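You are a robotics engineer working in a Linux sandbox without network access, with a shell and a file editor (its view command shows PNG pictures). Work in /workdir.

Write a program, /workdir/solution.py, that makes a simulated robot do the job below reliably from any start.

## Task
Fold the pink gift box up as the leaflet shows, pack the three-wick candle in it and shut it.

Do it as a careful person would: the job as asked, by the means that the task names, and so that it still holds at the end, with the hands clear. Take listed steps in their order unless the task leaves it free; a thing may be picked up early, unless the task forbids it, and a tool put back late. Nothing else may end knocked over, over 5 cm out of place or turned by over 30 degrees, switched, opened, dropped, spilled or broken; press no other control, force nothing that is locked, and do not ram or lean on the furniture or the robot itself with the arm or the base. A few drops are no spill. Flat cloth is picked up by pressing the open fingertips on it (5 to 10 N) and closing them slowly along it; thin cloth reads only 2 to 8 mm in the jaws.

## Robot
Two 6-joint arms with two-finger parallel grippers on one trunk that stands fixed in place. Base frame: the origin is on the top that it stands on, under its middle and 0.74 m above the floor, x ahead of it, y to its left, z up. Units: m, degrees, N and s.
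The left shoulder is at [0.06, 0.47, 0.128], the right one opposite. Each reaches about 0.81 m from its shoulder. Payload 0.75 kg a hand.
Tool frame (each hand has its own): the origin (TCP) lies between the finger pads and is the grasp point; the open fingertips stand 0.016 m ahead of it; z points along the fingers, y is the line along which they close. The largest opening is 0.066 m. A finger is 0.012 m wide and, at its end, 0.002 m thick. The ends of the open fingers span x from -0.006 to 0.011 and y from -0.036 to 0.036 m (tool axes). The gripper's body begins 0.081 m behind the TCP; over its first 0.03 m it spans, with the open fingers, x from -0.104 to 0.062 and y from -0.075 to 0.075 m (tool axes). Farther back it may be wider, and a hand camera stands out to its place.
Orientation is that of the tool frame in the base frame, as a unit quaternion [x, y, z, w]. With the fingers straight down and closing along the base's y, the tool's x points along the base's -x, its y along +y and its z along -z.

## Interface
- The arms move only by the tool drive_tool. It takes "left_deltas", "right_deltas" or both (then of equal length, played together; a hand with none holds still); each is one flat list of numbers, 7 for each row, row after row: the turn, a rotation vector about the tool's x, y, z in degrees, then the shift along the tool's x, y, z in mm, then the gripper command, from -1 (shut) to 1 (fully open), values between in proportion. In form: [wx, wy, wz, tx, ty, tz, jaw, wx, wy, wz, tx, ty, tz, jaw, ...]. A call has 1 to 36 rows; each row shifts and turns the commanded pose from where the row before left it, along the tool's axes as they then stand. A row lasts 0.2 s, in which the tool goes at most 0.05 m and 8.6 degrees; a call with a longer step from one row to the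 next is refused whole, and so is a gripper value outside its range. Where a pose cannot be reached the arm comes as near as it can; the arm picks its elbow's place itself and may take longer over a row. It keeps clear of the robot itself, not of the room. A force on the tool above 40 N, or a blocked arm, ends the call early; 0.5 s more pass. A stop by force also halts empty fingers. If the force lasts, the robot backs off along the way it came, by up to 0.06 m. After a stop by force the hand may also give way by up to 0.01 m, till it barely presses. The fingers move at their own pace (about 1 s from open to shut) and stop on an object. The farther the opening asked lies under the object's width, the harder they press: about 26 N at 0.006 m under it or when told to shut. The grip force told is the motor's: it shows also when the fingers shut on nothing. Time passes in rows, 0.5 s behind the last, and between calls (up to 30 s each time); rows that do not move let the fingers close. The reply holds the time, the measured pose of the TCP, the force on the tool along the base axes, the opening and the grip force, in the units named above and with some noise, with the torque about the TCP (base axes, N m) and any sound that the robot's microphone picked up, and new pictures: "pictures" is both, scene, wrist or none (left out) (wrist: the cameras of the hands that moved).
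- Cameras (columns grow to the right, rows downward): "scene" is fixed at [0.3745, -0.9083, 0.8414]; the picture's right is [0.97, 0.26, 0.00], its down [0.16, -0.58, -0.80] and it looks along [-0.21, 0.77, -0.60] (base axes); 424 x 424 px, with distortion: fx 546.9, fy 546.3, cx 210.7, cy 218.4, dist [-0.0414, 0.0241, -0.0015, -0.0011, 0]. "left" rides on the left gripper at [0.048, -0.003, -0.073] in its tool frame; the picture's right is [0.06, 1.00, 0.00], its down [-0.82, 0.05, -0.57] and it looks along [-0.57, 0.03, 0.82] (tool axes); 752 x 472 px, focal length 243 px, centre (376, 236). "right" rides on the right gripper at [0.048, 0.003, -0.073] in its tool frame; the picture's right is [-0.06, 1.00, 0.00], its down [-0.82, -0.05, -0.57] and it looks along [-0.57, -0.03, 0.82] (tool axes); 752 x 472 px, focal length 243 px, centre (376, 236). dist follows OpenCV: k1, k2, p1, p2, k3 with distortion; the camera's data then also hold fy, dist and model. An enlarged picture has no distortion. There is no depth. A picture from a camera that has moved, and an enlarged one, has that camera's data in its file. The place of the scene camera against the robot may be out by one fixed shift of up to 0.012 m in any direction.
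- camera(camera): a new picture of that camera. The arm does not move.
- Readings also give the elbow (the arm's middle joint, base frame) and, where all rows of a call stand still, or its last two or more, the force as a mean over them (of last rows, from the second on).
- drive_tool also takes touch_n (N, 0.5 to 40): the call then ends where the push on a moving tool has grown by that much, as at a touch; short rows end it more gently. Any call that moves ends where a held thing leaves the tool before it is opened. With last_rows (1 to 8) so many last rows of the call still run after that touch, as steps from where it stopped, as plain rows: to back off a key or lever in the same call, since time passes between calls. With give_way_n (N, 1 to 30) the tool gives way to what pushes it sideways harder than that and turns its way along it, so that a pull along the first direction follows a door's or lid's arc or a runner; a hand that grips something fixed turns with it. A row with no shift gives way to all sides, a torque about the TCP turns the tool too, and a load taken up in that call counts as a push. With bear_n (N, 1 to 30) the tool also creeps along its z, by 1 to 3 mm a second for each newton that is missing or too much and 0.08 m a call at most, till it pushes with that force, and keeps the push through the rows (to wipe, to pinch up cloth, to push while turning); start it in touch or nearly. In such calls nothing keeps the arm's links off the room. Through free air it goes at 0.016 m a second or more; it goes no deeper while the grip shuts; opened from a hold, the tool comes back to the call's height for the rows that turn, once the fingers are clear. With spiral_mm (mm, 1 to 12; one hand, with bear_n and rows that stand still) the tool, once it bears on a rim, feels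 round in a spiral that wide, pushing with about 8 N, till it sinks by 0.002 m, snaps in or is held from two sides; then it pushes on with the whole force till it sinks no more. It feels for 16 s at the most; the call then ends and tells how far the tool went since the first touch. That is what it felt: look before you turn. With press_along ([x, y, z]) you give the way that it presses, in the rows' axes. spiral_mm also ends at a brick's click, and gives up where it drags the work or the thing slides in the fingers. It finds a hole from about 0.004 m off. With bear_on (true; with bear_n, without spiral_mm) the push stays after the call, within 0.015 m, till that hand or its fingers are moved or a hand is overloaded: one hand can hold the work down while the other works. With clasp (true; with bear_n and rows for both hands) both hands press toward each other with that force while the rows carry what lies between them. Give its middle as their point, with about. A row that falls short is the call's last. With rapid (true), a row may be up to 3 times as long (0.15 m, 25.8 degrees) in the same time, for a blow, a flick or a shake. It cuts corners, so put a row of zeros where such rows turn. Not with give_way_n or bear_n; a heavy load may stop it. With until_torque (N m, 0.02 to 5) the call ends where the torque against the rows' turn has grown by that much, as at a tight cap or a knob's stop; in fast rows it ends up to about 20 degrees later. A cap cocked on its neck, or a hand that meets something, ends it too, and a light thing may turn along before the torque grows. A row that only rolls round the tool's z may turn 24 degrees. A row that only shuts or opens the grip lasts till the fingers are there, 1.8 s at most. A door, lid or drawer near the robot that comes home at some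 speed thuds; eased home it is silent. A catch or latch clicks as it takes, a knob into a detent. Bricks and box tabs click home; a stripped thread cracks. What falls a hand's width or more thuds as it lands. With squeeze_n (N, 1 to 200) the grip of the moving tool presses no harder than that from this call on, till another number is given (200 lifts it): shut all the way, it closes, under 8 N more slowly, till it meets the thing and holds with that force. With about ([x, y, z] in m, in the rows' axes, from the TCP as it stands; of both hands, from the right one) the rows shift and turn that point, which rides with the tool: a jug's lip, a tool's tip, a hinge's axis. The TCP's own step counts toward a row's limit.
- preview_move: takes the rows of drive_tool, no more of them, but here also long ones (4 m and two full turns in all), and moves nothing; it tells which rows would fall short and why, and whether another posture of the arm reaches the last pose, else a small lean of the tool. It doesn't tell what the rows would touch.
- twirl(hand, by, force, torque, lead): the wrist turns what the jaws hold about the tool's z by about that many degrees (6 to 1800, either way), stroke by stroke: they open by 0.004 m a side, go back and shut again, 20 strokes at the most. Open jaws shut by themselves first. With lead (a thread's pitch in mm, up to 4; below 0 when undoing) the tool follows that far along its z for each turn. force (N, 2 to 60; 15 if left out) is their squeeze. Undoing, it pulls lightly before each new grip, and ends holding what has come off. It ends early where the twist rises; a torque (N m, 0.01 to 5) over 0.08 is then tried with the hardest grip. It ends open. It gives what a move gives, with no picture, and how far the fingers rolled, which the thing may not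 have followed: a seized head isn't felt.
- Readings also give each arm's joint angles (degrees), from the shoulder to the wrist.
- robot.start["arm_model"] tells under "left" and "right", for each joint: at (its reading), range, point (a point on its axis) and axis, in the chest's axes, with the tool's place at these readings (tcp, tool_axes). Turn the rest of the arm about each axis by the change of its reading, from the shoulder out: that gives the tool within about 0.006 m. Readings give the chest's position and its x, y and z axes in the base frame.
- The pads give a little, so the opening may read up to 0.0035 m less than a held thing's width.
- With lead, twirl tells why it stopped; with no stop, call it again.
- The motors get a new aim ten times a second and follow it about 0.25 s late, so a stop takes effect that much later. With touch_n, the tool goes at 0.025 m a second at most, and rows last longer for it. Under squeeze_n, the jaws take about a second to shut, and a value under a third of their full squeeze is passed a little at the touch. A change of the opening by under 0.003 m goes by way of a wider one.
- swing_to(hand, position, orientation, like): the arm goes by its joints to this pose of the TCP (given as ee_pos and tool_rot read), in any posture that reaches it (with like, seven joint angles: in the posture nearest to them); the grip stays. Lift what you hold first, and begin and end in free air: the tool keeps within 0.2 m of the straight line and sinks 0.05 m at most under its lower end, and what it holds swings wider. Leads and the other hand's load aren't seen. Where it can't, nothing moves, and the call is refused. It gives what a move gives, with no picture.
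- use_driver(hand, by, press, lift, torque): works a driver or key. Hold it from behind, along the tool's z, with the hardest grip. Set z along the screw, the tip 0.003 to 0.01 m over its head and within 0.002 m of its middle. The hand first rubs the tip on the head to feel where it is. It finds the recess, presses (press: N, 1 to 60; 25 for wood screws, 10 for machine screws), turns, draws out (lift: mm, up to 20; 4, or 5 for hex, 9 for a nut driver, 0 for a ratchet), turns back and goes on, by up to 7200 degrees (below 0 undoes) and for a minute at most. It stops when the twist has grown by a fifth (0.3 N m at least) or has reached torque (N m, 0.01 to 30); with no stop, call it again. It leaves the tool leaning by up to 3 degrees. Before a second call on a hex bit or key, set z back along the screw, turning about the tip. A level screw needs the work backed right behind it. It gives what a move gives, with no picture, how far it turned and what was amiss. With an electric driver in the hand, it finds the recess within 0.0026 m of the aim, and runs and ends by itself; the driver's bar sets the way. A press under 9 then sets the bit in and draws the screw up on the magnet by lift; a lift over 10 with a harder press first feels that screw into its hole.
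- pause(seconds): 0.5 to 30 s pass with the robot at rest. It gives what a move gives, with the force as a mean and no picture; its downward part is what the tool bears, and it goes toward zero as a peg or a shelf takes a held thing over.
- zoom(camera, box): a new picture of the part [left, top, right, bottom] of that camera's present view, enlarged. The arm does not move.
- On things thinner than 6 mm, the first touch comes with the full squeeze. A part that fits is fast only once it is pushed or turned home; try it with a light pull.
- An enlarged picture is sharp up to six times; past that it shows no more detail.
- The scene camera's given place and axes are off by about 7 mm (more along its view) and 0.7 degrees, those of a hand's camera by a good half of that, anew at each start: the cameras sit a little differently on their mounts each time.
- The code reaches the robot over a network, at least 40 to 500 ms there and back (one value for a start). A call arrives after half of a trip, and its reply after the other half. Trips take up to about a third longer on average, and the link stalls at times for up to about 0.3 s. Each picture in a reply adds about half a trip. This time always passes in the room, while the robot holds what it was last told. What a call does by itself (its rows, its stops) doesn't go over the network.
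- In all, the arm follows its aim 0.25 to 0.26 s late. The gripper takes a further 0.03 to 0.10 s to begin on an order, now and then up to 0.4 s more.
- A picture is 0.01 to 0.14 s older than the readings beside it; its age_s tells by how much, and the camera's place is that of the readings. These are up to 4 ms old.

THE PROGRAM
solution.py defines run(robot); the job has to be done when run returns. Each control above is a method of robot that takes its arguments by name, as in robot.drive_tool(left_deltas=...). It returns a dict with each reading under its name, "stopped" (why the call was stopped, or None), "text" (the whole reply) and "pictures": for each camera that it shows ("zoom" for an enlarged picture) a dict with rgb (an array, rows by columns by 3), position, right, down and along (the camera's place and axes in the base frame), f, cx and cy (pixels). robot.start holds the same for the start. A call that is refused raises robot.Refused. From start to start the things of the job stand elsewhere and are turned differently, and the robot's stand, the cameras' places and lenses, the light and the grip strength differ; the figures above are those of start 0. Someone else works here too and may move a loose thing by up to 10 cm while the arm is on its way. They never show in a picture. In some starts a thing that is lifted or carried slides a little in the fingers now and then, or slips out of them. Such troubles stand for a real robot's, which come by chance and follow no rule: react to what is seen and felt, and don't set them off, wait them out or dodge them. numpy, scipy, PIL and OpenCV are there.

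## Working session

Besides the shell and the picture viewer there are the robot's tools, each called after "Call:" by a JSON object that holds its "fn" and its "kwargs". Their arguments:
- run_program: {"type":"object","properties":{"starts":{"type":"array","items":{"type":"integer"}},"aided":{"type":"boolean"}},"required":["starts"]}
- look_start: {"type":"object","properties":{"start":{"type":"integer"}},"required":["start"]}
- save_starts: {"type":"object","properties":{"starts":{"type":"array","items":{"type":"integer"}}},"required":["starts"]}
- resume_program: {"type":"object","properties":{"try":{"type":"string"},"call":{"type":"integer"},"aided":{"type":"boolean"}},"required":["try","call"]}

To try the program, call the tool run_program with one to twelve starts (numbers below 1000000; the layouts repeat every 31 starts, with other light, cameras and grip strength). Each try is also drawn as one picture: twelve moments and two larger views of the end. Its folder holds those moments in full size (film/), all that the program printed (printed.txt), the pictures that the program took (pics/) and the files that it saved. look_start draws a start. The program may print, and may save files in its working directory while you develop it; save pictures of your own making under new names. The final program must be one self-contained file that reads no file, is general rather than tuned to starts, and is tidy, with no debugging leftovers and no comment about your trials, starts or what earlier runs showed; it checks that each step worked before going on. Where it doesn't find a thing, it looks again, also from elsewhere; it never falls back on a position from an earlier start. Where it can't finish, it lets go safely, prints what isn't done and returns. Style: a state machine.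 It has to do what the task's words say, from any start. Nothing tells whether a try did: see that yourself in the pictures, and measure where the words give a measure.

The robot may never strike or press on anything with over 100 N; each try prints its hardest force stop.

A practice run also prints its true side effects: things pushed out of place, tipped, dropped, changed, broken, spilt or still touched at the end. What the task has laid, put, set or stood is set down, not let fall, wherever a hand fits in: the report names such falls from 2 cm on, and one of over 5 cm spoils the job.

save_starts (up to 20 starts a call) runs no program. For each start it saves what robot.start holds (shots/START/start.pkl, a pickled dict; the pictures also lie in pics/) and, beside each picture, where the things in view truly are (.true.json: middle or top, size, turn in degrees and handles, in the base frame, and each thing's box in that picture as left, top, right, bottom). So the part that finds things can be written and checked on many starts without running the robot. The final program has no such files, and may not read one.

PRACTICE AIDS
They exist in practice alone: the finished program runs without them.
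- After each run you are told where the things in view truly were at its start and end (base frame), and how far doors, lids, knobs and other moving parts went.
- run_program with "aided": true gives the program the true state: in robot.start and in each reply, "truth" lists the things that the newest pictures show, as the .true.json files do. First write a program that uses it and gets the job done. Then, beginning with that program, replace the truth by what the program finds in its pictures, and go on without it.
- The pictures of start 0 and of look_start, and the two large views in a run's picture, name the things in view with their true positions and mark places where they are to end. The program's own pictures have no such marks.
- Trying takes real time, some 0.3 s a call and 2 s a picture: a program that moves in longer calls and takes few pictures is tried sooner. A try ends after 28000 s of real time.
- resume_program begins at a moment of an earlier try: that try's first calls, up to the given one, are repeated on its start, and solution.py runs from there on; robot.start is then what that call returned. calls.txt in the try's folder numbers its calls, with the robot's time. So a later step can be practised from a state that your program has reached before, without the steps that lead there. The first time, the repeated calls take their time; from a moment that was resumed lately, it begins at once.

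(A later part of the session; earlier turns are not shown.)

```bash
cd /workdir && wc -l src/*.py && cat dev/mk2.sh
```

```text
  131 src/a_base.py
  127 src/b_box.py
   88 src/c_track.py
  254 src/c_vision.py
  271 src/d_rig.py
  155 src/e_look.py
  717 src/f_steps.py
   96 src/g_main.py
   17 src/x_prev.py
  119 src/z_debug.py
 1975 total
#!/bin/bash
# mk2.sh [extra files] : solution.py from src
cd /workdir/src; cat a_base.py b_box.py c_vision.py c_track.py d_rig.py e_look.py f_steps.py g_main.py "$@" > ../solution.py; python3 -m py_compile ../solution.py
```

```bash
cd /workdir && cat src/f_steps.py
```

```text
# ----------------------------------------------------------------------------------------- steps: the flat blank

WALLS = {'front': 1, 'back': -1}
STATION = {'front': place(172, -10, 8), 'back': place(217, -45, 48)}
BENCH = place(215, 0, 0)
TOURS = ([Aim((30, 150, 120), lean(0, 25, 90), 66), Aim((-10, 140, 105), lean(-15, 33, 55), 66),
          Aim((50, 135, 110), lean(20, 15, 120), 66), Aim((0, 135, 115), lean(3, 6, 175), 66),
          Aim((0, 140, 100), lean(-14, 25, 215), 66)],
         [Aim((40, 140, 100), lean(22, 30, 110), 66), Aim((30, 125, 90), lean(0, 5, 150), 66),
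          Aim((-10, 130, 85), lean(10, 40, 190), 66), Aim((10, 120, 90), lean(-12, 15, 225), 66),
          Aim((20, 125, 100), lean(4, 30, 262), 66)])


def find_blank(rig):
    rig.rest(*sorted(HANDS, key=lambda hand: rig.now(hand).point[1]))
    middle = Box(BENCH, FLAT)
    views = rig.hand_views(HANDS) + [rig.scene_view(middle.face_points(), 200)]
    rig.believe(search_box(middle, views, 208, 180))
    rig.survey(TOURS[min(len(rig.blanks), 1)])


def survey_again(rig):
    rig.survey(TOURS[1])


def drag_blank(rig):
    """Slides the blank to where its front wall is raised, with a fingertip on each side wall."""
    start = heading(rig.frame)
    goal = place(*STATION['front'][:2, 3], start + np.clip(heading(STATION['front']) - start, -60, 60))
    spread = np.clip(125 * np.tan(rad(start + heading(goal)) / 2), -40, 40)
    aims = {hand: Aim((spread * SIDE[hand], 125, 3), lean(20, 8), 0) for hand in HANDS}
    for hand in HANDS:
        rig.swing(hand, aims[hand].by(0, 0, 120))
    rig.confirm(RIGHT)
    rig.go_both({hand: aim.by(0, 0, 12) for hand, aim in aims.items()})
    pressed = {hand: aim.pressing(5) for hand, aim in aims.items()}
    rig.go_both(pressed, step=6)
    rig.ride(pressed, goal)
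    rig.go_both({hand: aim.by(*(aim.point - rig.reached(hand).point)[:2], 0) for hand, aim in pressed.items()}, step=6)
    ends = {hand: aim.but(point=(*rig.reached(hand).point[:2], 3)) for hand, aim in aims.items()}
    rig.go_both({hand: aim.by(0, 0, 14) for hand, aim in ends.items()}, step=12)
    rig.go_both({hand: aim.by(0, 0, 120) for hand, aim in ends.items()})
    rig.look()


def straddle(pin, tilt, gap=66):
    """The inner fingertip at pin, the outer one gap farther out and raised by tilt."""
    return Aim(pin + vec(0, cos(tilt), sin(tilt)) * gap / 2, tool_axes((0, sin(tilt), -cos(tilt)), -X), gap)


def tip_heights(rig, hand):
    """Heights of the inner and the outer fingertip."""
    aim = rig.reached(hand)
    half = aim.axes[:, 1] * np.sign(aim.axes[1, 1]) * aim.gap / 2
    return aim.point[2] - half[2], aim.point[2] + half[2]


def flip_ear(rig, wall, hand=RIGHT):
    """Pins a flat wall with one finger and turns its ear up by the edge with the other, so that it stays raised."""
    pin = vec(74 * WALLS[wall], 75, 0)
    aim = straddle(pin + 6.6 * Z, -5.7)
    rig.swing(hand, aim.by(0, 0, 70))
    rig.confirm(hand)
    rig.glide(hand, aim.by(0, 0, 7))
    rig.touch(hand, aim)
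    table = tip_heights(rig, hand)[1]
    aim = straddle(pin + (table + 3) * Z, 1)
    rig.go(hand, aim.by(0, 0, 6), step=6, turn=3)
    rig.touch(hand, aim)
    pin[2] = tip_heights(rig, hand)[0]
    level, rig.table_level = deg((table + .2 - pin[2]) / 66), pin[2] - 3
    for attempt in range(2):
        if attempt:
            rig.go(hand, straddle(pin, level).by(0, 0, 40))
            rig.glide(hand, straddle(pin, level).by(0, 0, 7))
            rig.go(hand, straddle(pin, level), step=4)
        rig.go(hand, straddle(pin, level).pressing(8), step=4, turn=1)
        rig.play({hand: [rig.placed(hand, straddle(pin, level, 60).pressing(8).but(gap=40))] * 5}, squeeze_n=4.5)
        gap = rig.arms[hand].opening
        if gap > 50:
            rig.go(hand, *(straddle(pin, tilt, gap - less).pressing(8).but(gap=40) for tilt, less in ((19, 1), (38, 3))),
                   step=3, turn=2.5)
        held, aim = rig.arms[hand].opening >= 46, rig.now(hand).pressing(0).but(gap=66)
        rig.play({hand: [rig.placed(hand, aim.by(0, 0, rise)) for rise in (0, 0, 4, 8)]}, squeeze_n=200)
        rig.go(hand, aim.drawn_back(15).by(0, 0, 18), straddle(pin + 60 * Z, 10), step=15)
        if held:
            break
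    rig.look({f'{hand} {wall} ear': 19 if held else 8})


def fingertip(corner, axes, gap, side, push=(0, 0, 0)):
    """The aim at which the fingertip on the side v = side has its lowest corner there."""
    point = corner - axes[:, 1] * np.sign(axes[1, 1] * side) * gap / 2 + axes[:, 0] * 5.5 * np.clip(axes[2, 0] * 8, -1, 1)
    return Aim(point, axes, gap, push)


def poke(corner, axes, way, force=0):
    """The aim at which the shut fingertips' corner that leads along the way is there, pushing with that force."""
    return Aim(corner - axes[:, :2] @ (np.clip(way @ axes[:, :2] * 5, -1, 1) * (5.5, 1.5)), axes, 0, force * way)


def wall_ways(wall, angle):
    """The way up a wall at this angle, and the way that it moves as it is raised farther."""
    sign = WALLS[wall]
    return vec(sign * cos(angle), 0, sin(angle)), vec(-sign * sin(angle), 0, cos(angle))


def on_ear(rig, wall, angle, gap=0, force=0):
    """The fingers astride the ear of a wall at this angle; the ear turns as the wall rises, to spare the wrist."""
    up, onward = wall_ways(wall, angle)
    ear, skew = np.interp(angle, (0, 30, 90, 135, 153), (48, 43, 0, -25, -35)), 26.5 - WALLS[wall] / 2
    along = Y * cos(ear) + onward * sin(ear)
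    return Aim(vec(54 * WALLS[wall], 85, 1.5 + rig.table_level) + 24 * up + 14 * along,
               tool_axes(-along * cos(skew) - up * sin(skew), -up), gap).pressing(force)


def raise_wall(rig, wall, hand=RIGHT):
    """Takes a wall by its raised ear and folds it well past upright, so that it springs back to about upright."""
    other, pinch = OTHER[hand], on_ear(rig, wall, 0)

    def under(v, height):
        return fingertip(vec(78 * WALLS[wall], v, rig.table_level + height), pinch.axes, 32, 1)

    rig.swing(hand, under(150, 45), wrist_up=True)
    pin = Aim((5, 0, 4), slant(70, 25, -150 if wall == 'front' else -125), 0)
    rig.swing(other, pin.by(10, 30, 120))
    rig.glide(other, pin.by(0, 0, 60), pin.by(0, 0, 10))
    rig.go(other, pin, pin.pressing(7), step=6)
    rig.confirm(hand)
    rig.glide(hand, under(150, 6))
    rig.go(hand, under(142, 2), under(120, 2.5), pinch.but(gap=20), step=5)
    rig.go(hand, pinch, step=10)
    rig.lift_off(other, 90, (40, 160, 40))
    if rig.arms[hand].opening < .8:
        raise Trouble(f'the ear of the {wall} wall is not between the fingers')
    rig.go(hand, *(on_ear(rig, wall, angle, force=2) for angle in (15, 30, 45, 60, 75, 90, 105, 120, 130)),
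           on_ear(rig, wall, 138, force=4), step=6, turn=4)
    if wall == 'back' and rig.arms[hand].opening > .8:
        return press_back_wall(rig, hand)
    rig.go(hand, *(on_ear(rig, wall, angle, force=force) for angle, force in ((142, 5), (135, 3), (110, 2), (88, 2))),
           step=8, turn=5)
    aim = on_ear(rig, wall, 88, gap=30)
    rig.go(hand, aim, aim.drawn_back(40), aim.drawn_back(45).by(0, 0, 60), step=12)
    rig.look({wall: 72, f'{hand} {wall} ear': 2, f'{other} {wall} ear': 0})


def press_back_wall(rig, hand):
    """Presses the back wall, which this hand holds folded over, on down with both hands, and lets it come back."""
    other = OTHER[hand]
    axes = {hand: lean(-10, 24, 250), other: lean(-6, 16, 205)}

    def on_wall(angle, axes, force=0, off=0):
        up, onward = wall_ways('back', angle)
        return poke(vec(-54, 48, 1.5) + 45 * up - onward * (1.5 + off), axes, onward).pressing(force)

    def following(angle):
        return lean(np.interp(angle, (95, 150), (-33, -10)), np.interp(angle, (95, 150), (0, 24)), 250)

    rig.swing(other, on_wall(136, axes[other]).by(20, 60, 100))
    rig.glide(other, on_wall(136, axes[other], off=12))
    rig.go(other, on_wall(138, axes[other], 3), step=5)
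    aim = rig.now(hand).pressing(0).but(gap=24)
    rig.go(hand, aim, aim.drawn_back(35), aim.drawn_back(45).by(0, 0, 60), step=12)
    rig.swing(hand, on_wall(138, axes[hand]).by(-20, 50, 100))
    rig.glide(hand, on_wall(138, axes[hand], off=10))
    for angle, force in ((150, 6), (158, 9), (152, 2), (164, 9), (150, 3)):
        rig.go_both({each: on_wall(angle, axes[each], force) for each in HANDS}, step=4)
    rig.lift_off(other, 80, (110, 120, 40))
    rig.go(hand, *(on_wall(angle, following(angle), 1) for angle in (135, 120, 105)), on_wall(92, following(92)),
           on_wall(85, following(85), off=12), step=8)
    aim = on_wall(85, following(85), off=20)
    rig.go(hand, aim.by(0, 10, 30), aim.by(-10, 130, 50).but(axes=lean(-15, 0, 250)),
           aim.by(80, 170, 70).but(axes=lean(0, 10, 250)))
    rig.look({'back': 90, f'{hand} back ear': -26, f'{other} back ear': -26})


# ---------------------------------------------------------------------------------------- steps: ears and sides

def let_go(rig):
    hand, rig.holder = rig.holder, None
    if hand:
        aim = rig.now(hand).pressing(0)
        loose = aim.but(gap=30).by(4, 0, 0)
        rig.go(hand, aim, loose, loose.drawn_back(60).by(4, 0, 0), loose.drawn_back(100).by(30, 50, 0), step=20)
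        rig.rest(hand)


def hold(rig, hand, goal=BENCH):
    """Slides the box to the goal and holds it down there: by its front wall or, once it is packed, by a side."""
    late = rig.packed
    grip = Aim((22, 85, 42), lean(25, 0), 0) if late else Aim((54, 38, 29.5), lean(0, 25, 270), 0)
    if rig.holder != hand:
        let_go(rig)
        out = 0 if late else 28 * cos(rig.box.angles['front'])
        astride = grip.by(out, 0, 0).but(gap=30 if late else 44)
        rig.swing(hand, astride.drawn_back(100))
        rig.confirm(hand)
        rig.glide(hand, astride.drawn_back(40), astride)
        rig.go(hand, grip.by(out / 2, 0, 0), step=14)
        if rig.arms[hand].opening < .8:
            raise Trouble('the wall is not between the fingers')
        rig.holder = hand
    elif apart(rig.frame, goal) < 25:
        return
    if not late or apart(rig.frame, goal) > 20:
        rig.ride({hand: grip}, goal)
    rig.go(hand, grip.by(0, 0, -1).pressing(6), step=4)
    rig.look({} if late else {'front': 90})


def slide_to_back_station(rig):
    """Slides the box to where its lid clears the robot's trunk as the back wall rises."""
    hold(rig, RIGHT, STATION['back'])
    let_go(rig)
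    rig.look({'front': 73})


def fold_ear(rig, hand, wall):
    """Pushes an ear in, well past its place, and lets it come back."""
    hold(rig, OTHER[hand])
    up, inward = wall_ways(wall, rig.box.angles[wall])

    def behind(angle, force=0, reach=34, off=5):
        def at(*values):
            return np.interp(angle, (-35, 0, 75, 150), values)

        axes = (lean(at(24, 20, 5, -10), at(15, 15, 22, 14)) if wall == 'front' else
                lean(at(2, 8, 24, 33), at(40, 38, 31, 20), at(235, 220, 203, 180)))
        back = Y * sin(angle) - inward * cos(angle)
        return Aim(vec(54 * WALLS[wall], 85, 1.5) + 22 * up + reach * (Y * cos(angle) + inward * sin(angle)) + off * back,
                   axes, 0, -force * back * (1, 1, 0))

    rig.swing(hand, Aim((60, 160, 110), lean(20, 15), 0))
    if wall == 'front':
        rig.glide(hand, behind(-35, 0, 38, 20).by(0, 0, 60), behind(-35, 0, 38, 15))
    else:
        rig.glide(hand, behind(0, 0, 78, 22).by(60, 0, 30), behind(0, 0, 76, 22).by(0, 0, 10), behind(-35, 0, 70, 12),
                  behind(-35, 0, 40, 12))
    rig.work(hand, *(behind(angle, .7) for angle in (-30, 0, 30, 60, 90, 115, 135, 150 if wall == 'front' else 160)), step=9)
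    rig.work(hand, behind(120), behind(90), behind(80, off=22), step=14)
    rig.go(hand, behind(80, off=40).by(0, 0, 50), behind(80, off=70).by(20, 0, 90))
    rig.look({f'{hand} front ear': 86} if wall == 'front' else {f'{hand} back ear': 78, 'back': 74})


def right_back_wall(rig, hand):
    """Pulls the back wall upright by its ear, so that the ear leaves room for the side to roll over it."""
    hold(rig, OTHER[hand])

    def by_ear(wall, ear, gap, force=0):
        up, onward = wall_ways('back', wall)
        along = Y * cos(ear) + onward * sin(ear)
        return Aim(vec(-54, 85, 1.5) + 33 * up + 27 * along, tool_axes(-up * cos(33) - along * sin(33), -along), gap,
                   force * onward)

    wall, ear = rig.box.angles['back'], rig.box.angles[f'{hand} back ear']
    astride = by_ear(wall, ear, 26)
    rig.swing(hand, astride.drawn_back(80).by(20, 30, 0))
    rig.glide(hand, astride.drawn_back(45), astride)
    rig.go(hand, astride.but(gap=0), step=20)
    if rig.arms[hand].opening < .8:
        raise Trouble('the ear of the back wall is not between the fingers')
    rig.work(hand, by_ear((wall + 90) / 2, 91, 0, 1), by_ear(94, 91, 0, 2), step=4, turn=3)
    loose = by_ear(92, 86, 24)
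    rig.go(hand, loose, loose.drawn_back(50), loose.drawn_back(70).by(10, 60, 10), step=14)
    rig.look({'back': 90, f'{hand} back ear': 79, f'{hand} outer': min(38, rig.box.angles[f'{hand} outer'])})


def on_side(outer, top, inner, reach, force=0, gap=50, side=-1, along=0):
    """A fingertip on the back of a side's inner wall, so far from its crease, with the three creases at these angles."""
    angle = outer + top + inner
    corner = vec(np.interp(angle, (0, 120, 200, 270), (22, 17, 16, 8)),
                 88.3 + 53 * cos(outer) + 6.8 * cos(outer + top) + reach * cos(angle) + 2 * sin(angle),
                 1.5 + 53 * sin(outer) + 6.8 * sin(outer + top) + reach * sin(angle) - 2 * cos(angle))
    axes = lean(np.interp(angle, (30, 80, 190, 250), (12, 26, 25, 19)),
                np.interp(angle, (40, 80, 120, 180, 235), (45, 40, 22, 12, 4)))
    return fingertip(corner, axes, gap, side,
                     force * vec(0, -sin(angle), cos(angle)) + along * vec(0, cos(angle), sin(angle)))


def side_creases(hand, *angles):
    return dict(zip((f'{hand} outer', f'{hand} top', f'{hand} inner'), angles))


def raise_side(rig, hand):
    """Tips the box by its front wall to get a finger under a side, and folds that side up and over."""
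    other = OTHER[hand]
    hold(rig, other)
    lift, shift = (20, 0) if rig.seated else (30, -4)
    grip = rig.now(other)

    def scoop(angle, depth, rise):
        axes = on_side(angle, 0, 0, 0).axes
        return fingertip(vec(22, 88.3 + 110 * cos(angle), 110 * sin(angle) + rise) + axes[:, 2] * depth, axes, 50, 1)

    def tipped(share):
        return grip.by(shift * share, 0, (lift + 1) * share).pressing(6 * (share < .15))

    start = scoop(0, 19, 16)
    rig.swing(hand, start.by(0, 28, 90))
    rig.glide(hand, start.by(0, 28, 4))
    rig.go(other, tipped(1), step=8)
    rig.go(hand, start, step=6)
    way = rig.path(hand, [scoop(8, 18, 12), scoop(16, 17, 7), scoop(24, 16, 2), scoop(32, 15, 0)], 6, 4)
    rig.play({hand: way, other: [rig.placed(other, tipped(share)) for share in np.linspace(1, 0, len(way) + 1)[1:]]})
    rig.work(hand, *(on_side(*stage, gap=40, side=1) for stage in (
< truncated lines 306-381 >
...,
                (140, -370), (120, -285), (50, -280), (-99, -150))
ON_TABLE, IN_HAND = (20, 20, 1.5, .7, .7, 10), (10, 10, 4, 4, 4, 3)


def find_candle(rig, near=None):
    """Finds the candle on the table, with a hand's camera from one place after another."""
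    let_go(rig)
    spots = [(130, 280 * SIDE[hand]) for hand in HANDS] + [(200, 150), (200, -150), (60, 200), (60, -200)]
    for x, y in ([near[:2, 3]] if near is not None else []) + spots:
        hand, rig.frame = LEFT if y > 0 else RIGHT, np.eye(4)
        rig.rest(OTHER[hand])
        lookout = Aim((max(x, 100) + 60, np.clip(abs(y), 200, 260), 150), lean(10, 0, 0), 66)
        rig.swing(hand, lookout)
        rig.go(hand, lookout)
        around = pose(origin=(x, y, CANDLE[2]))
        views = rig.hand_views([hand]) + [rig.scene_view(carry(around, CANDLE_RIM), 150)]
        rig.frame = rig.box.frame
        rig.candle = align_candle(search_candle(around, views, 168), views, ON_TABLE)
        if rig.candle is not None:
            return
    raise Trouble('the candle is not to be seen')


def grip_place(hand, top):
    """Place and turn of a candle with this top; of its two turns, the one that is easier on the hand's wrist."""
    x, y = top[:2, 3]
    easy = deg(np.arctan2(SHOULDER[hand][1] - y, SHOULDER[hand][0] - x)) - 90 * SIDE[hand]
    return vec(x, y, easy + (heading(top) - easy + 90) % 180 - 90)


def candle_hand(rig):
    return LEFT if rig.candle[1, 3] > 0 else RIGHT


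def spare_reach(hand, top):
    """By how much a candle is far enough from the arm's foot for the hand, which is wide across it, to grip it."""
    away = top[:2, 3] - SHOULDER[hand][:2]
    return norm(away) - 142 - 45 * min(1, 1.5 * abs(unit(away) @ top[:2, 0]))


def sight_candle(rig, hand, near, slack=ON_TABLE):
    """The candle's top as this hand's camera shows it close to where it is expected; None if it is not there."""
    views = rig.hand_views([hand])
    top = align_candle(near, views, slack)
    if top is None:
        top = align_candle(search_candle(near, views, 16), views, slack)
    return top if top is not None and norm(offset(top, near)[:2]) < 18 else None


def draw_candle_out(rig):
    """Slides a candle that stands too near the arm's foot outward, with the fingertips on its top."""
    let_go(rig)
    hand = candle_hand(rig)
    away = rig.candle[:2, 3] - SHOULDER[hand][:2]
    rig.frame = place(*rig.candle[:2, 3], deg(np.arctan2(away[1], away[0])))
    press = Aim((12, 0, rig.candle[2, 3] - 1), lean(10, 0), 0)
    rig.swing(hand, press.by(0, 0, 110))
    rig.glide(hand, press.by(0, 0, 40).but(gap=66))
    if sight_candle(rig, hand, rig.candle) is not None:
        rig.glide(hand, press.by(0, 0, 10))
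        rig.go(hand, press.pressing(11), press.by(208 - norm(away), 0, 0).pressing(11), step=5)
    rig.lift_off(hand, 100)
    find_candle(rig, rig.candle)


def take_candle(rig, hand):
    """Grips the candle across its middle and lifts it a little; tells whether it did, else it finds the candle anew."""
    let_go(rig)
    seen = rig.candle
    rig.frame = place(*grip_place(hand, seen))
    grip = Aim((0, 0, seen[2, 3] - 20), lean(0, 0, 90), 66)
    rig.swing(hand, grip.by(0, 0, 120))
    for height in (60, 32):
        rig.glide(hand, grip.by(0, 0, height))
        seen = sight_candle(rig, hand, seen)
        if seen is None:
            break
        turn = heading(rig.frame)
        rig.frame = place(*seen[:2, 3], turn + (heading(seen) - turn + 90) % 180 - 90)
    else:
        rig.go(hand, grip.by(0, 0, 26), grip, step=6)
        if rig.reached(hand).point[2] < grip.point[2] + 7:
            rig.go(hand, grip.but(gap=0), step=40)
            rig.go(hand, grip.but(gap=0).by(0, 0, 14), step=6)
            if has_candle(rig, hand):
                rig.candle, rig.carrier = None, hand
                return True
            rig.go(hand, grip.but(gap=0), grip, step=10)
    rig.go(hand, grip.by(0, 0, 130))
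    find_candle(rig, rig.candle)
    return False


def has_candle(rig, hand):
    return abs(rig.arms[hand].opening - CANDLE[1] + 1) < 5


def carry_candle(rig, hand, *goals):
    """Takes the candle that the hand holds low over the table through these places and turns."""
    carried = rig.now(hand)
    for goal in goals:
        rig.ride({hand: carried}, place(*goal))
        if not has_candle(rig, hand):
            raise Trouble('the candle has slipped out of the fingers')


def set_candle_down(rig):
    """Sets the candle down on the table where the hand is, or beside the box if it is over that."""
    hand, rig.carrier = rig.carrier, None
    if hand and has_candle(rig, hand):
        rig.frame = rig.box.frame
        aim = rig.now(hand)
        if rig.seated and aim.point[1] < 170:
            rig.go(hand, aim.but(point=(*aim.point[:2], 90)), aim.but(point=(20, 200, 90)), step=14)
            aim = rig.now(hand)
        down = aim.but(point=(*aim.point[:2], 13))
        rig.go(hand, down.by(0, 0, 12), step=14)
        rig.go(hand, down, step=4)
        rig.go(hand, down.but(gap=66), down.but(gap=66).by(0, 0, 120), step=20)


def distance_to(outline, points):
    """The least distance of the points from the outline; below zero inside it."""
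    return -max(cv2.pointPolygonTest(outline.astype('f4'), (float(x), float(y)), True) for x, y in points[:, :2])


def room_for(rig, frame):
    """How far a candle there would be from where the blank is yet to slide, and from where the hands work later."""
    rim, start = carry(frame, CANDLE_RIM), rig.box.frame
    way = [nudged(start, offset(STATION['front'], start) * share) for share in np.linspace(0, 1, 5)]
    swept = np.vstack([carry(each, RIM[::6]) for each in way])
    return norm(swept[:, None, :2] - np.vstack([rim, frame[None, :3, 3]])[:, :2], axis=2).min(), distance_to(WORK_AREA, rim)


def candle_in_the_way(rig):
    from_blank, from_work = room_for(rig, rig.candle)
    return from_blank < 14 if len(rig.blanks) < 2 and not at_station(rig, 'front') else from_work < 0


def at_station(rig, wall):
    return apart(rig.box.frame, STATION[wall]) < 18


def park_candle(rig):
    """Sets the candle down clear of the blank and, if it can be, of the work."""
    hand = candle_hand(rig)
    shoulder = SHOULDER[hand]

    def merit(frame):
        rim = carry(frame, CANDLE_RIM)
        if (spare_reach(hand, frame) < 5 or norm(rim[:, :2] - shoulder[:2], axis=1).min() < 115
                or not -50 < rim[:, 0].min() < rim[:, 0].max() < 278):
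            return -np.inf
        from_blank, from_work = room_for(rig, frame)
        return 20 * min(from_blank, 24) + 2 * np.clip(from_work, -60, 20) + min(spare_reach(hand, frame), 30) + min(frame[0, 3], 30)

    spot = max(places_around(place(110, shoulder[1] * .7, 0), 140, 20, 75, 15), key=merit)
    if take_candle(rig, hand):
        start, end = vec(*rig.frame[:2, 3], heading(rig.frame)), grip_place(hand, spot)
        carry_candle(rig, hand, (start + end) / 2, end)
        set_candle_down(rig)
        find_candle(rig, spot)
        rig.look()


def pack_candle(rig):
    """Sets the candle down in the box, leaning the hand clear of the lid."""
    hand, box = candle_hand(rig), rig.box.frame
    if not take_candle(rig, hand):
        return
    x, y, _ = carry(box, (20, 255 * SIDE[hand], 0))
    carry_candle(rig, hand, (rig.frame[0, 3], max(rig.frame[1, 3], y, key=abs), heading(rig.frame)), (x, y, heading(box)))
    rig.frame = box
    inside = Aim((0, 0, 21), lean(8, 0, 90), 0)
    rig.go(hand, inside.by(20, 185, 68), step=14)
    rig.go(hand, inside.by(20, 0, 68), step=14)
    top = rig.placed(hand, Aim(rig.reached(hand).point + 20 * Z, rot(Y * rad(8)), 0))
    top = sight_candle(rig, hand, pose(top.axes, top.point), IN_HAND) if has_candle(rig, hand) else None
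    if top is None:
        raise Trouble('the candle has slipped out of the fingers')
    rig.confirm(OTHER[hand])
    aside = carry(inverse(box), top[:3, 3])[1] * SIDE[hand] - rig.reached(hand).point[1]
    inside = inside.by(0, -aside, 0)
    rig.go(hand, inside.by(0, 0, 62), inside.by(0, 0, 10), step=14, turn=5)
    rig.go(hand, inside.by(0, 0, -1), step=4)
    inside, rig.carrier = inside.but(gap=59), None
    rig.go(hand, inside, step=20)
    rig.go(hand, inside.by(4, 0, 30), inside.by(20, 0, 70), step=14)
    top = sight_candle(rig, hand, box @ pose(origin=(0, 0, CANDLE[2] + 3)))
    rig.go(hand, inside.by(40, 150, 110))
    rig.candle, rig.packed = top, top is not None
    rig.look({'lid': 0})


# ---------------------------------------------------------------------------------------------- steps: the lid

TUCK_IN = 108
SHUT = {'lid': 90, 'tuck': 90, 'back': 90, 'front': 87}
FLAPS = {'wing': ('left wing', (-172, 107, 1.5), 18), 'tuck': ('tuck', (-237, 10, 1.5), 43)}


def bend_flap(rig, hand, flap):
    """Pinches a flap of the lid and turns it about its crease, which is too stiff to be pushed against the loose lid."""
    hold(rig, OTHER[hand])
    panel, spot, skew = FLAPS[flap]
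    crease = panel.replace(LEFT, hand)

    def pinch(angle, gap=0):
        frame = folded({**rig.box.angles, panel: angle})[NAMES.index(panel)]
        return Aim(spot, tool_axes((cos(skew), -sin(skew), 0), -Y), gap).within(frame)

    first = rig.box.angles[crease]
    astride = pinch(first, 32)
    rig.swing(hand, astride.drawn_back(90))
    rig.glide(hand, astride.drawn_back(50), astride)
    rig.go(hand, pinch(first), step=20)
    if rig.arms[hand].opening < .8:
        raise Trouble(f'the {crease} is not between the fingers')
    rig.go(hand, *map(pinch, np.linspace(first, 108, 6)), pinch(80), pinch(58), step=8, turn=5)
    loose = pinch(54, 28)
    rig.go(hand, loose, loose.drawn_back(55), loose.drawn_back(85).by(0, 20, 10), step=14)
    rig.look({crease: 51})


def lid_frame(tip, back=90):
    """Takes aims written for an upright lid to the lid as it is when tipped forward by so much."""
    lid = NAMES.index('lid')
    return folded({**FLAT, 'back': back, 'lid': tip})[lid] @ inverse(folded({**FLAT, 'back': 90})[lid])


def on_wing(angle, reach=33, off=0):
    """One fingertip behind a wing at this angle, the other behind the lid."""
    tip = vec(-54 + reach * sin(angle) - (2 + off) * cos(angle), 77 + reach * cos(angle) + (2 + off) * sin(angle),
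              np.interp(angle, (30, 120, 170), (98, 102, 112)))
    gap = np.interp(angle, (0, 90, 165), (16, 8, 1.5)) + max(0, tip[0] + 54)
    return Aim(tip - X * gap / 2, lean(0, np.interp(angle, (0, 150), (34, 54)), 270), gap)


def fold_wing(rig, hand):
    """Rolls a bent wing over until it nearly lies on the lid, so that it springs back to a right angle."""
    hold(rig, OTHER[hand])
    angles = rig.box.angles
    lid, first = lid_frame(angles['lid'], angles['back']), np.clip(angles[f'{hand} wing'] - 10, 0, 90)
    start = on_wing(first, 33, 18).within(lid)
    rig.swing(hand, start.by(50, 80, 55))
    rig.glide(hand, start.by(0, 50, 20), start)
    rig.work(hand, *(on_wing(angle).within(lid).but(push=2 * vec(cos(angle), -sin(angle), 0))
                     for angle in (first, 60, 78, 96, 115) if angle >= first),
             *(on_wing(*stage).within(lid) for stage in ((135, 34), (152, 38), (165, 45))))
    rig.go(hand, *(on_wing(*stage).within(lid) for stage in ((150, 36), (130, 36), (100, 38), (90, 38, 14))), step=10)
    rig.go(hand, on_wing(90, 38, 40).within(lid).by(0, 10, 25), on_wing(90, 38, 60).within(lid).by(60, 20, 40))
    rig.look({f'{hand} wing': 87})


def astride_lid(turn):
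    """The hand's axes, turned forward by so much from along an upright lid, and the way to its front finger."""
    return rot(Y * rad(turn)) @ lean(0, 18, 90), vec(cos(turn), 0, -sin(turn))


def on_tuck(angle, off=0):
    """One fingertip on the tuck flap of an upright lid, the other behind the lid."""
    reach, turn, spare = (np.interp(angle, (40, 85, 110), values) for values in ((34, 32, 30), (-5, -26, -36), (14, 10, 0)))
    tip = vec(-54 + reach * sin(angle) - (1.5 + off) * cos(angle), 8, 159.2 + reach * cos(angle) + (1.5 + off) * sin(angle))
    axes, across = astride_lid(turn)
    gap = max(0, tip[0] + 55.5) / across[0] + spare
    return Aim(tip - across * gap / 2, axes, gap, vec(1.1, 0, -2.2) * ramp(angle, 60, 108))


def on_lid(tip, force=0):
    """The back fingertip on the lid, which is tipped by so much, and the other one well ahead of the box."""
    axes, across = astride_lid(6 - tip)
    return Aim(vec(-55.5, 8, 128.5) + 30 * across, axes, 60).within(lid_frame(tip)).pressing(force)


def fold_tuck(rig, hand):
    """Folds the tuck flap in under the lid, which tips as it does so, and holds it; gives the angle to aim at for that."""
    let_go(rig)
    angles = rig.box.angles
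    lid, first = lid_frame(angles['lid'], angles['back']), np.clip(angles['tuck'] - 8, 30, 64)
    start = on_tuck(first, 16).within(lid).pressing(0)
    rig.swing(hand, start.by(50, 60, 60))
    rig.confirm(hand)
    rig.glide(hand, start.by(0, 0, 25), start)
    tip, fold = angles['lid'] + 24, TUCK_IN + 4
    rig.go(hand, on_tuck(first).within(lid),
           *(on_tuck(angle).within(lid_frame(tip - less)) for angle, less in ((68, 20), (82, 14), (96, 8))), step=7)
    rig.holder = hand
    for _ in range(3):
        rig.go(hand, on_tuck(fold).within(lid_frame(tip)), step=5)
        rig.look({'lid': tip - 4, 'tuck': TUCK_IN - 3, 'back': 91})
        if min(rig.box.angles[f'{side} wing'] for side in HANDS) < 75:
            break
        if rig.box.angles['tuck'] > TUCK_IN - 4:
            return fold
        fold += min(TUCK_IN - rig.box.angles['tuck'], 10)
    raise Trouble('the flaps of the lid are not folded in')


def shut_lid(rig, hand):
    """Lowers the lid until its flaps are in the box, which a fingertip on a side steadies, and presses it home."""
    def lowered(fold, tip):
        return on_tuck(fold).but(push=(1.4, 0, -2.6)).within(lid_frame(tip))

    fold, other, ridge = fold_tuck(rig, hand), OTHER[hand], Aim((20, 86, 56), lean(0, 35), 0)
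    rig.holder = None
    rig.swing(other, ridge.by(10, 60, 70))
    rig.glide(other, ridge.by(0, 0, 10))
    rig.go(other, ridge.pressing(6), step=4)
    for more in (0, 8, 16):
        rig.go(hand, *(lowered(fold + more, tip) for tip in (45, 58, 68, 78)), step=7, turn=3)
        if rig.reached(hand).point[2] < rig.now(hand).point[2] + 15:
            break
        rig.go(hand, lowered(fold + more, 56), step=7, turn=3)
    else:
        raise Trouble('the flaps of the lid do not go into the box')
    rig.go(hand, on_lid(76, 2), step=5, turn=5)
    press_home(rig, hand)
    rig.lift_off(other, 40, (0, 60, 40))
    rig.look(SHUT)


def press_home(rig, hand):
    rig.go(hand, on_lid(84, 3), on_lid(91, 7), on_lid(93, 12), step=5)
    rig.lift_off(hand, 70, (20, 120, 30))


def press_lid(rig, hand):
    """Presses a lid home whose flaps are in the box."""
    let_go(rig)
    rig.swing(hand, on_lid(74).by(20, 40, 90))
    rig.confirm(hand)
    rig.glide(hand, on_lid(74).by(0, 0, 20))
    press_home(rig, hand)
    rig.look(SHUT)
```

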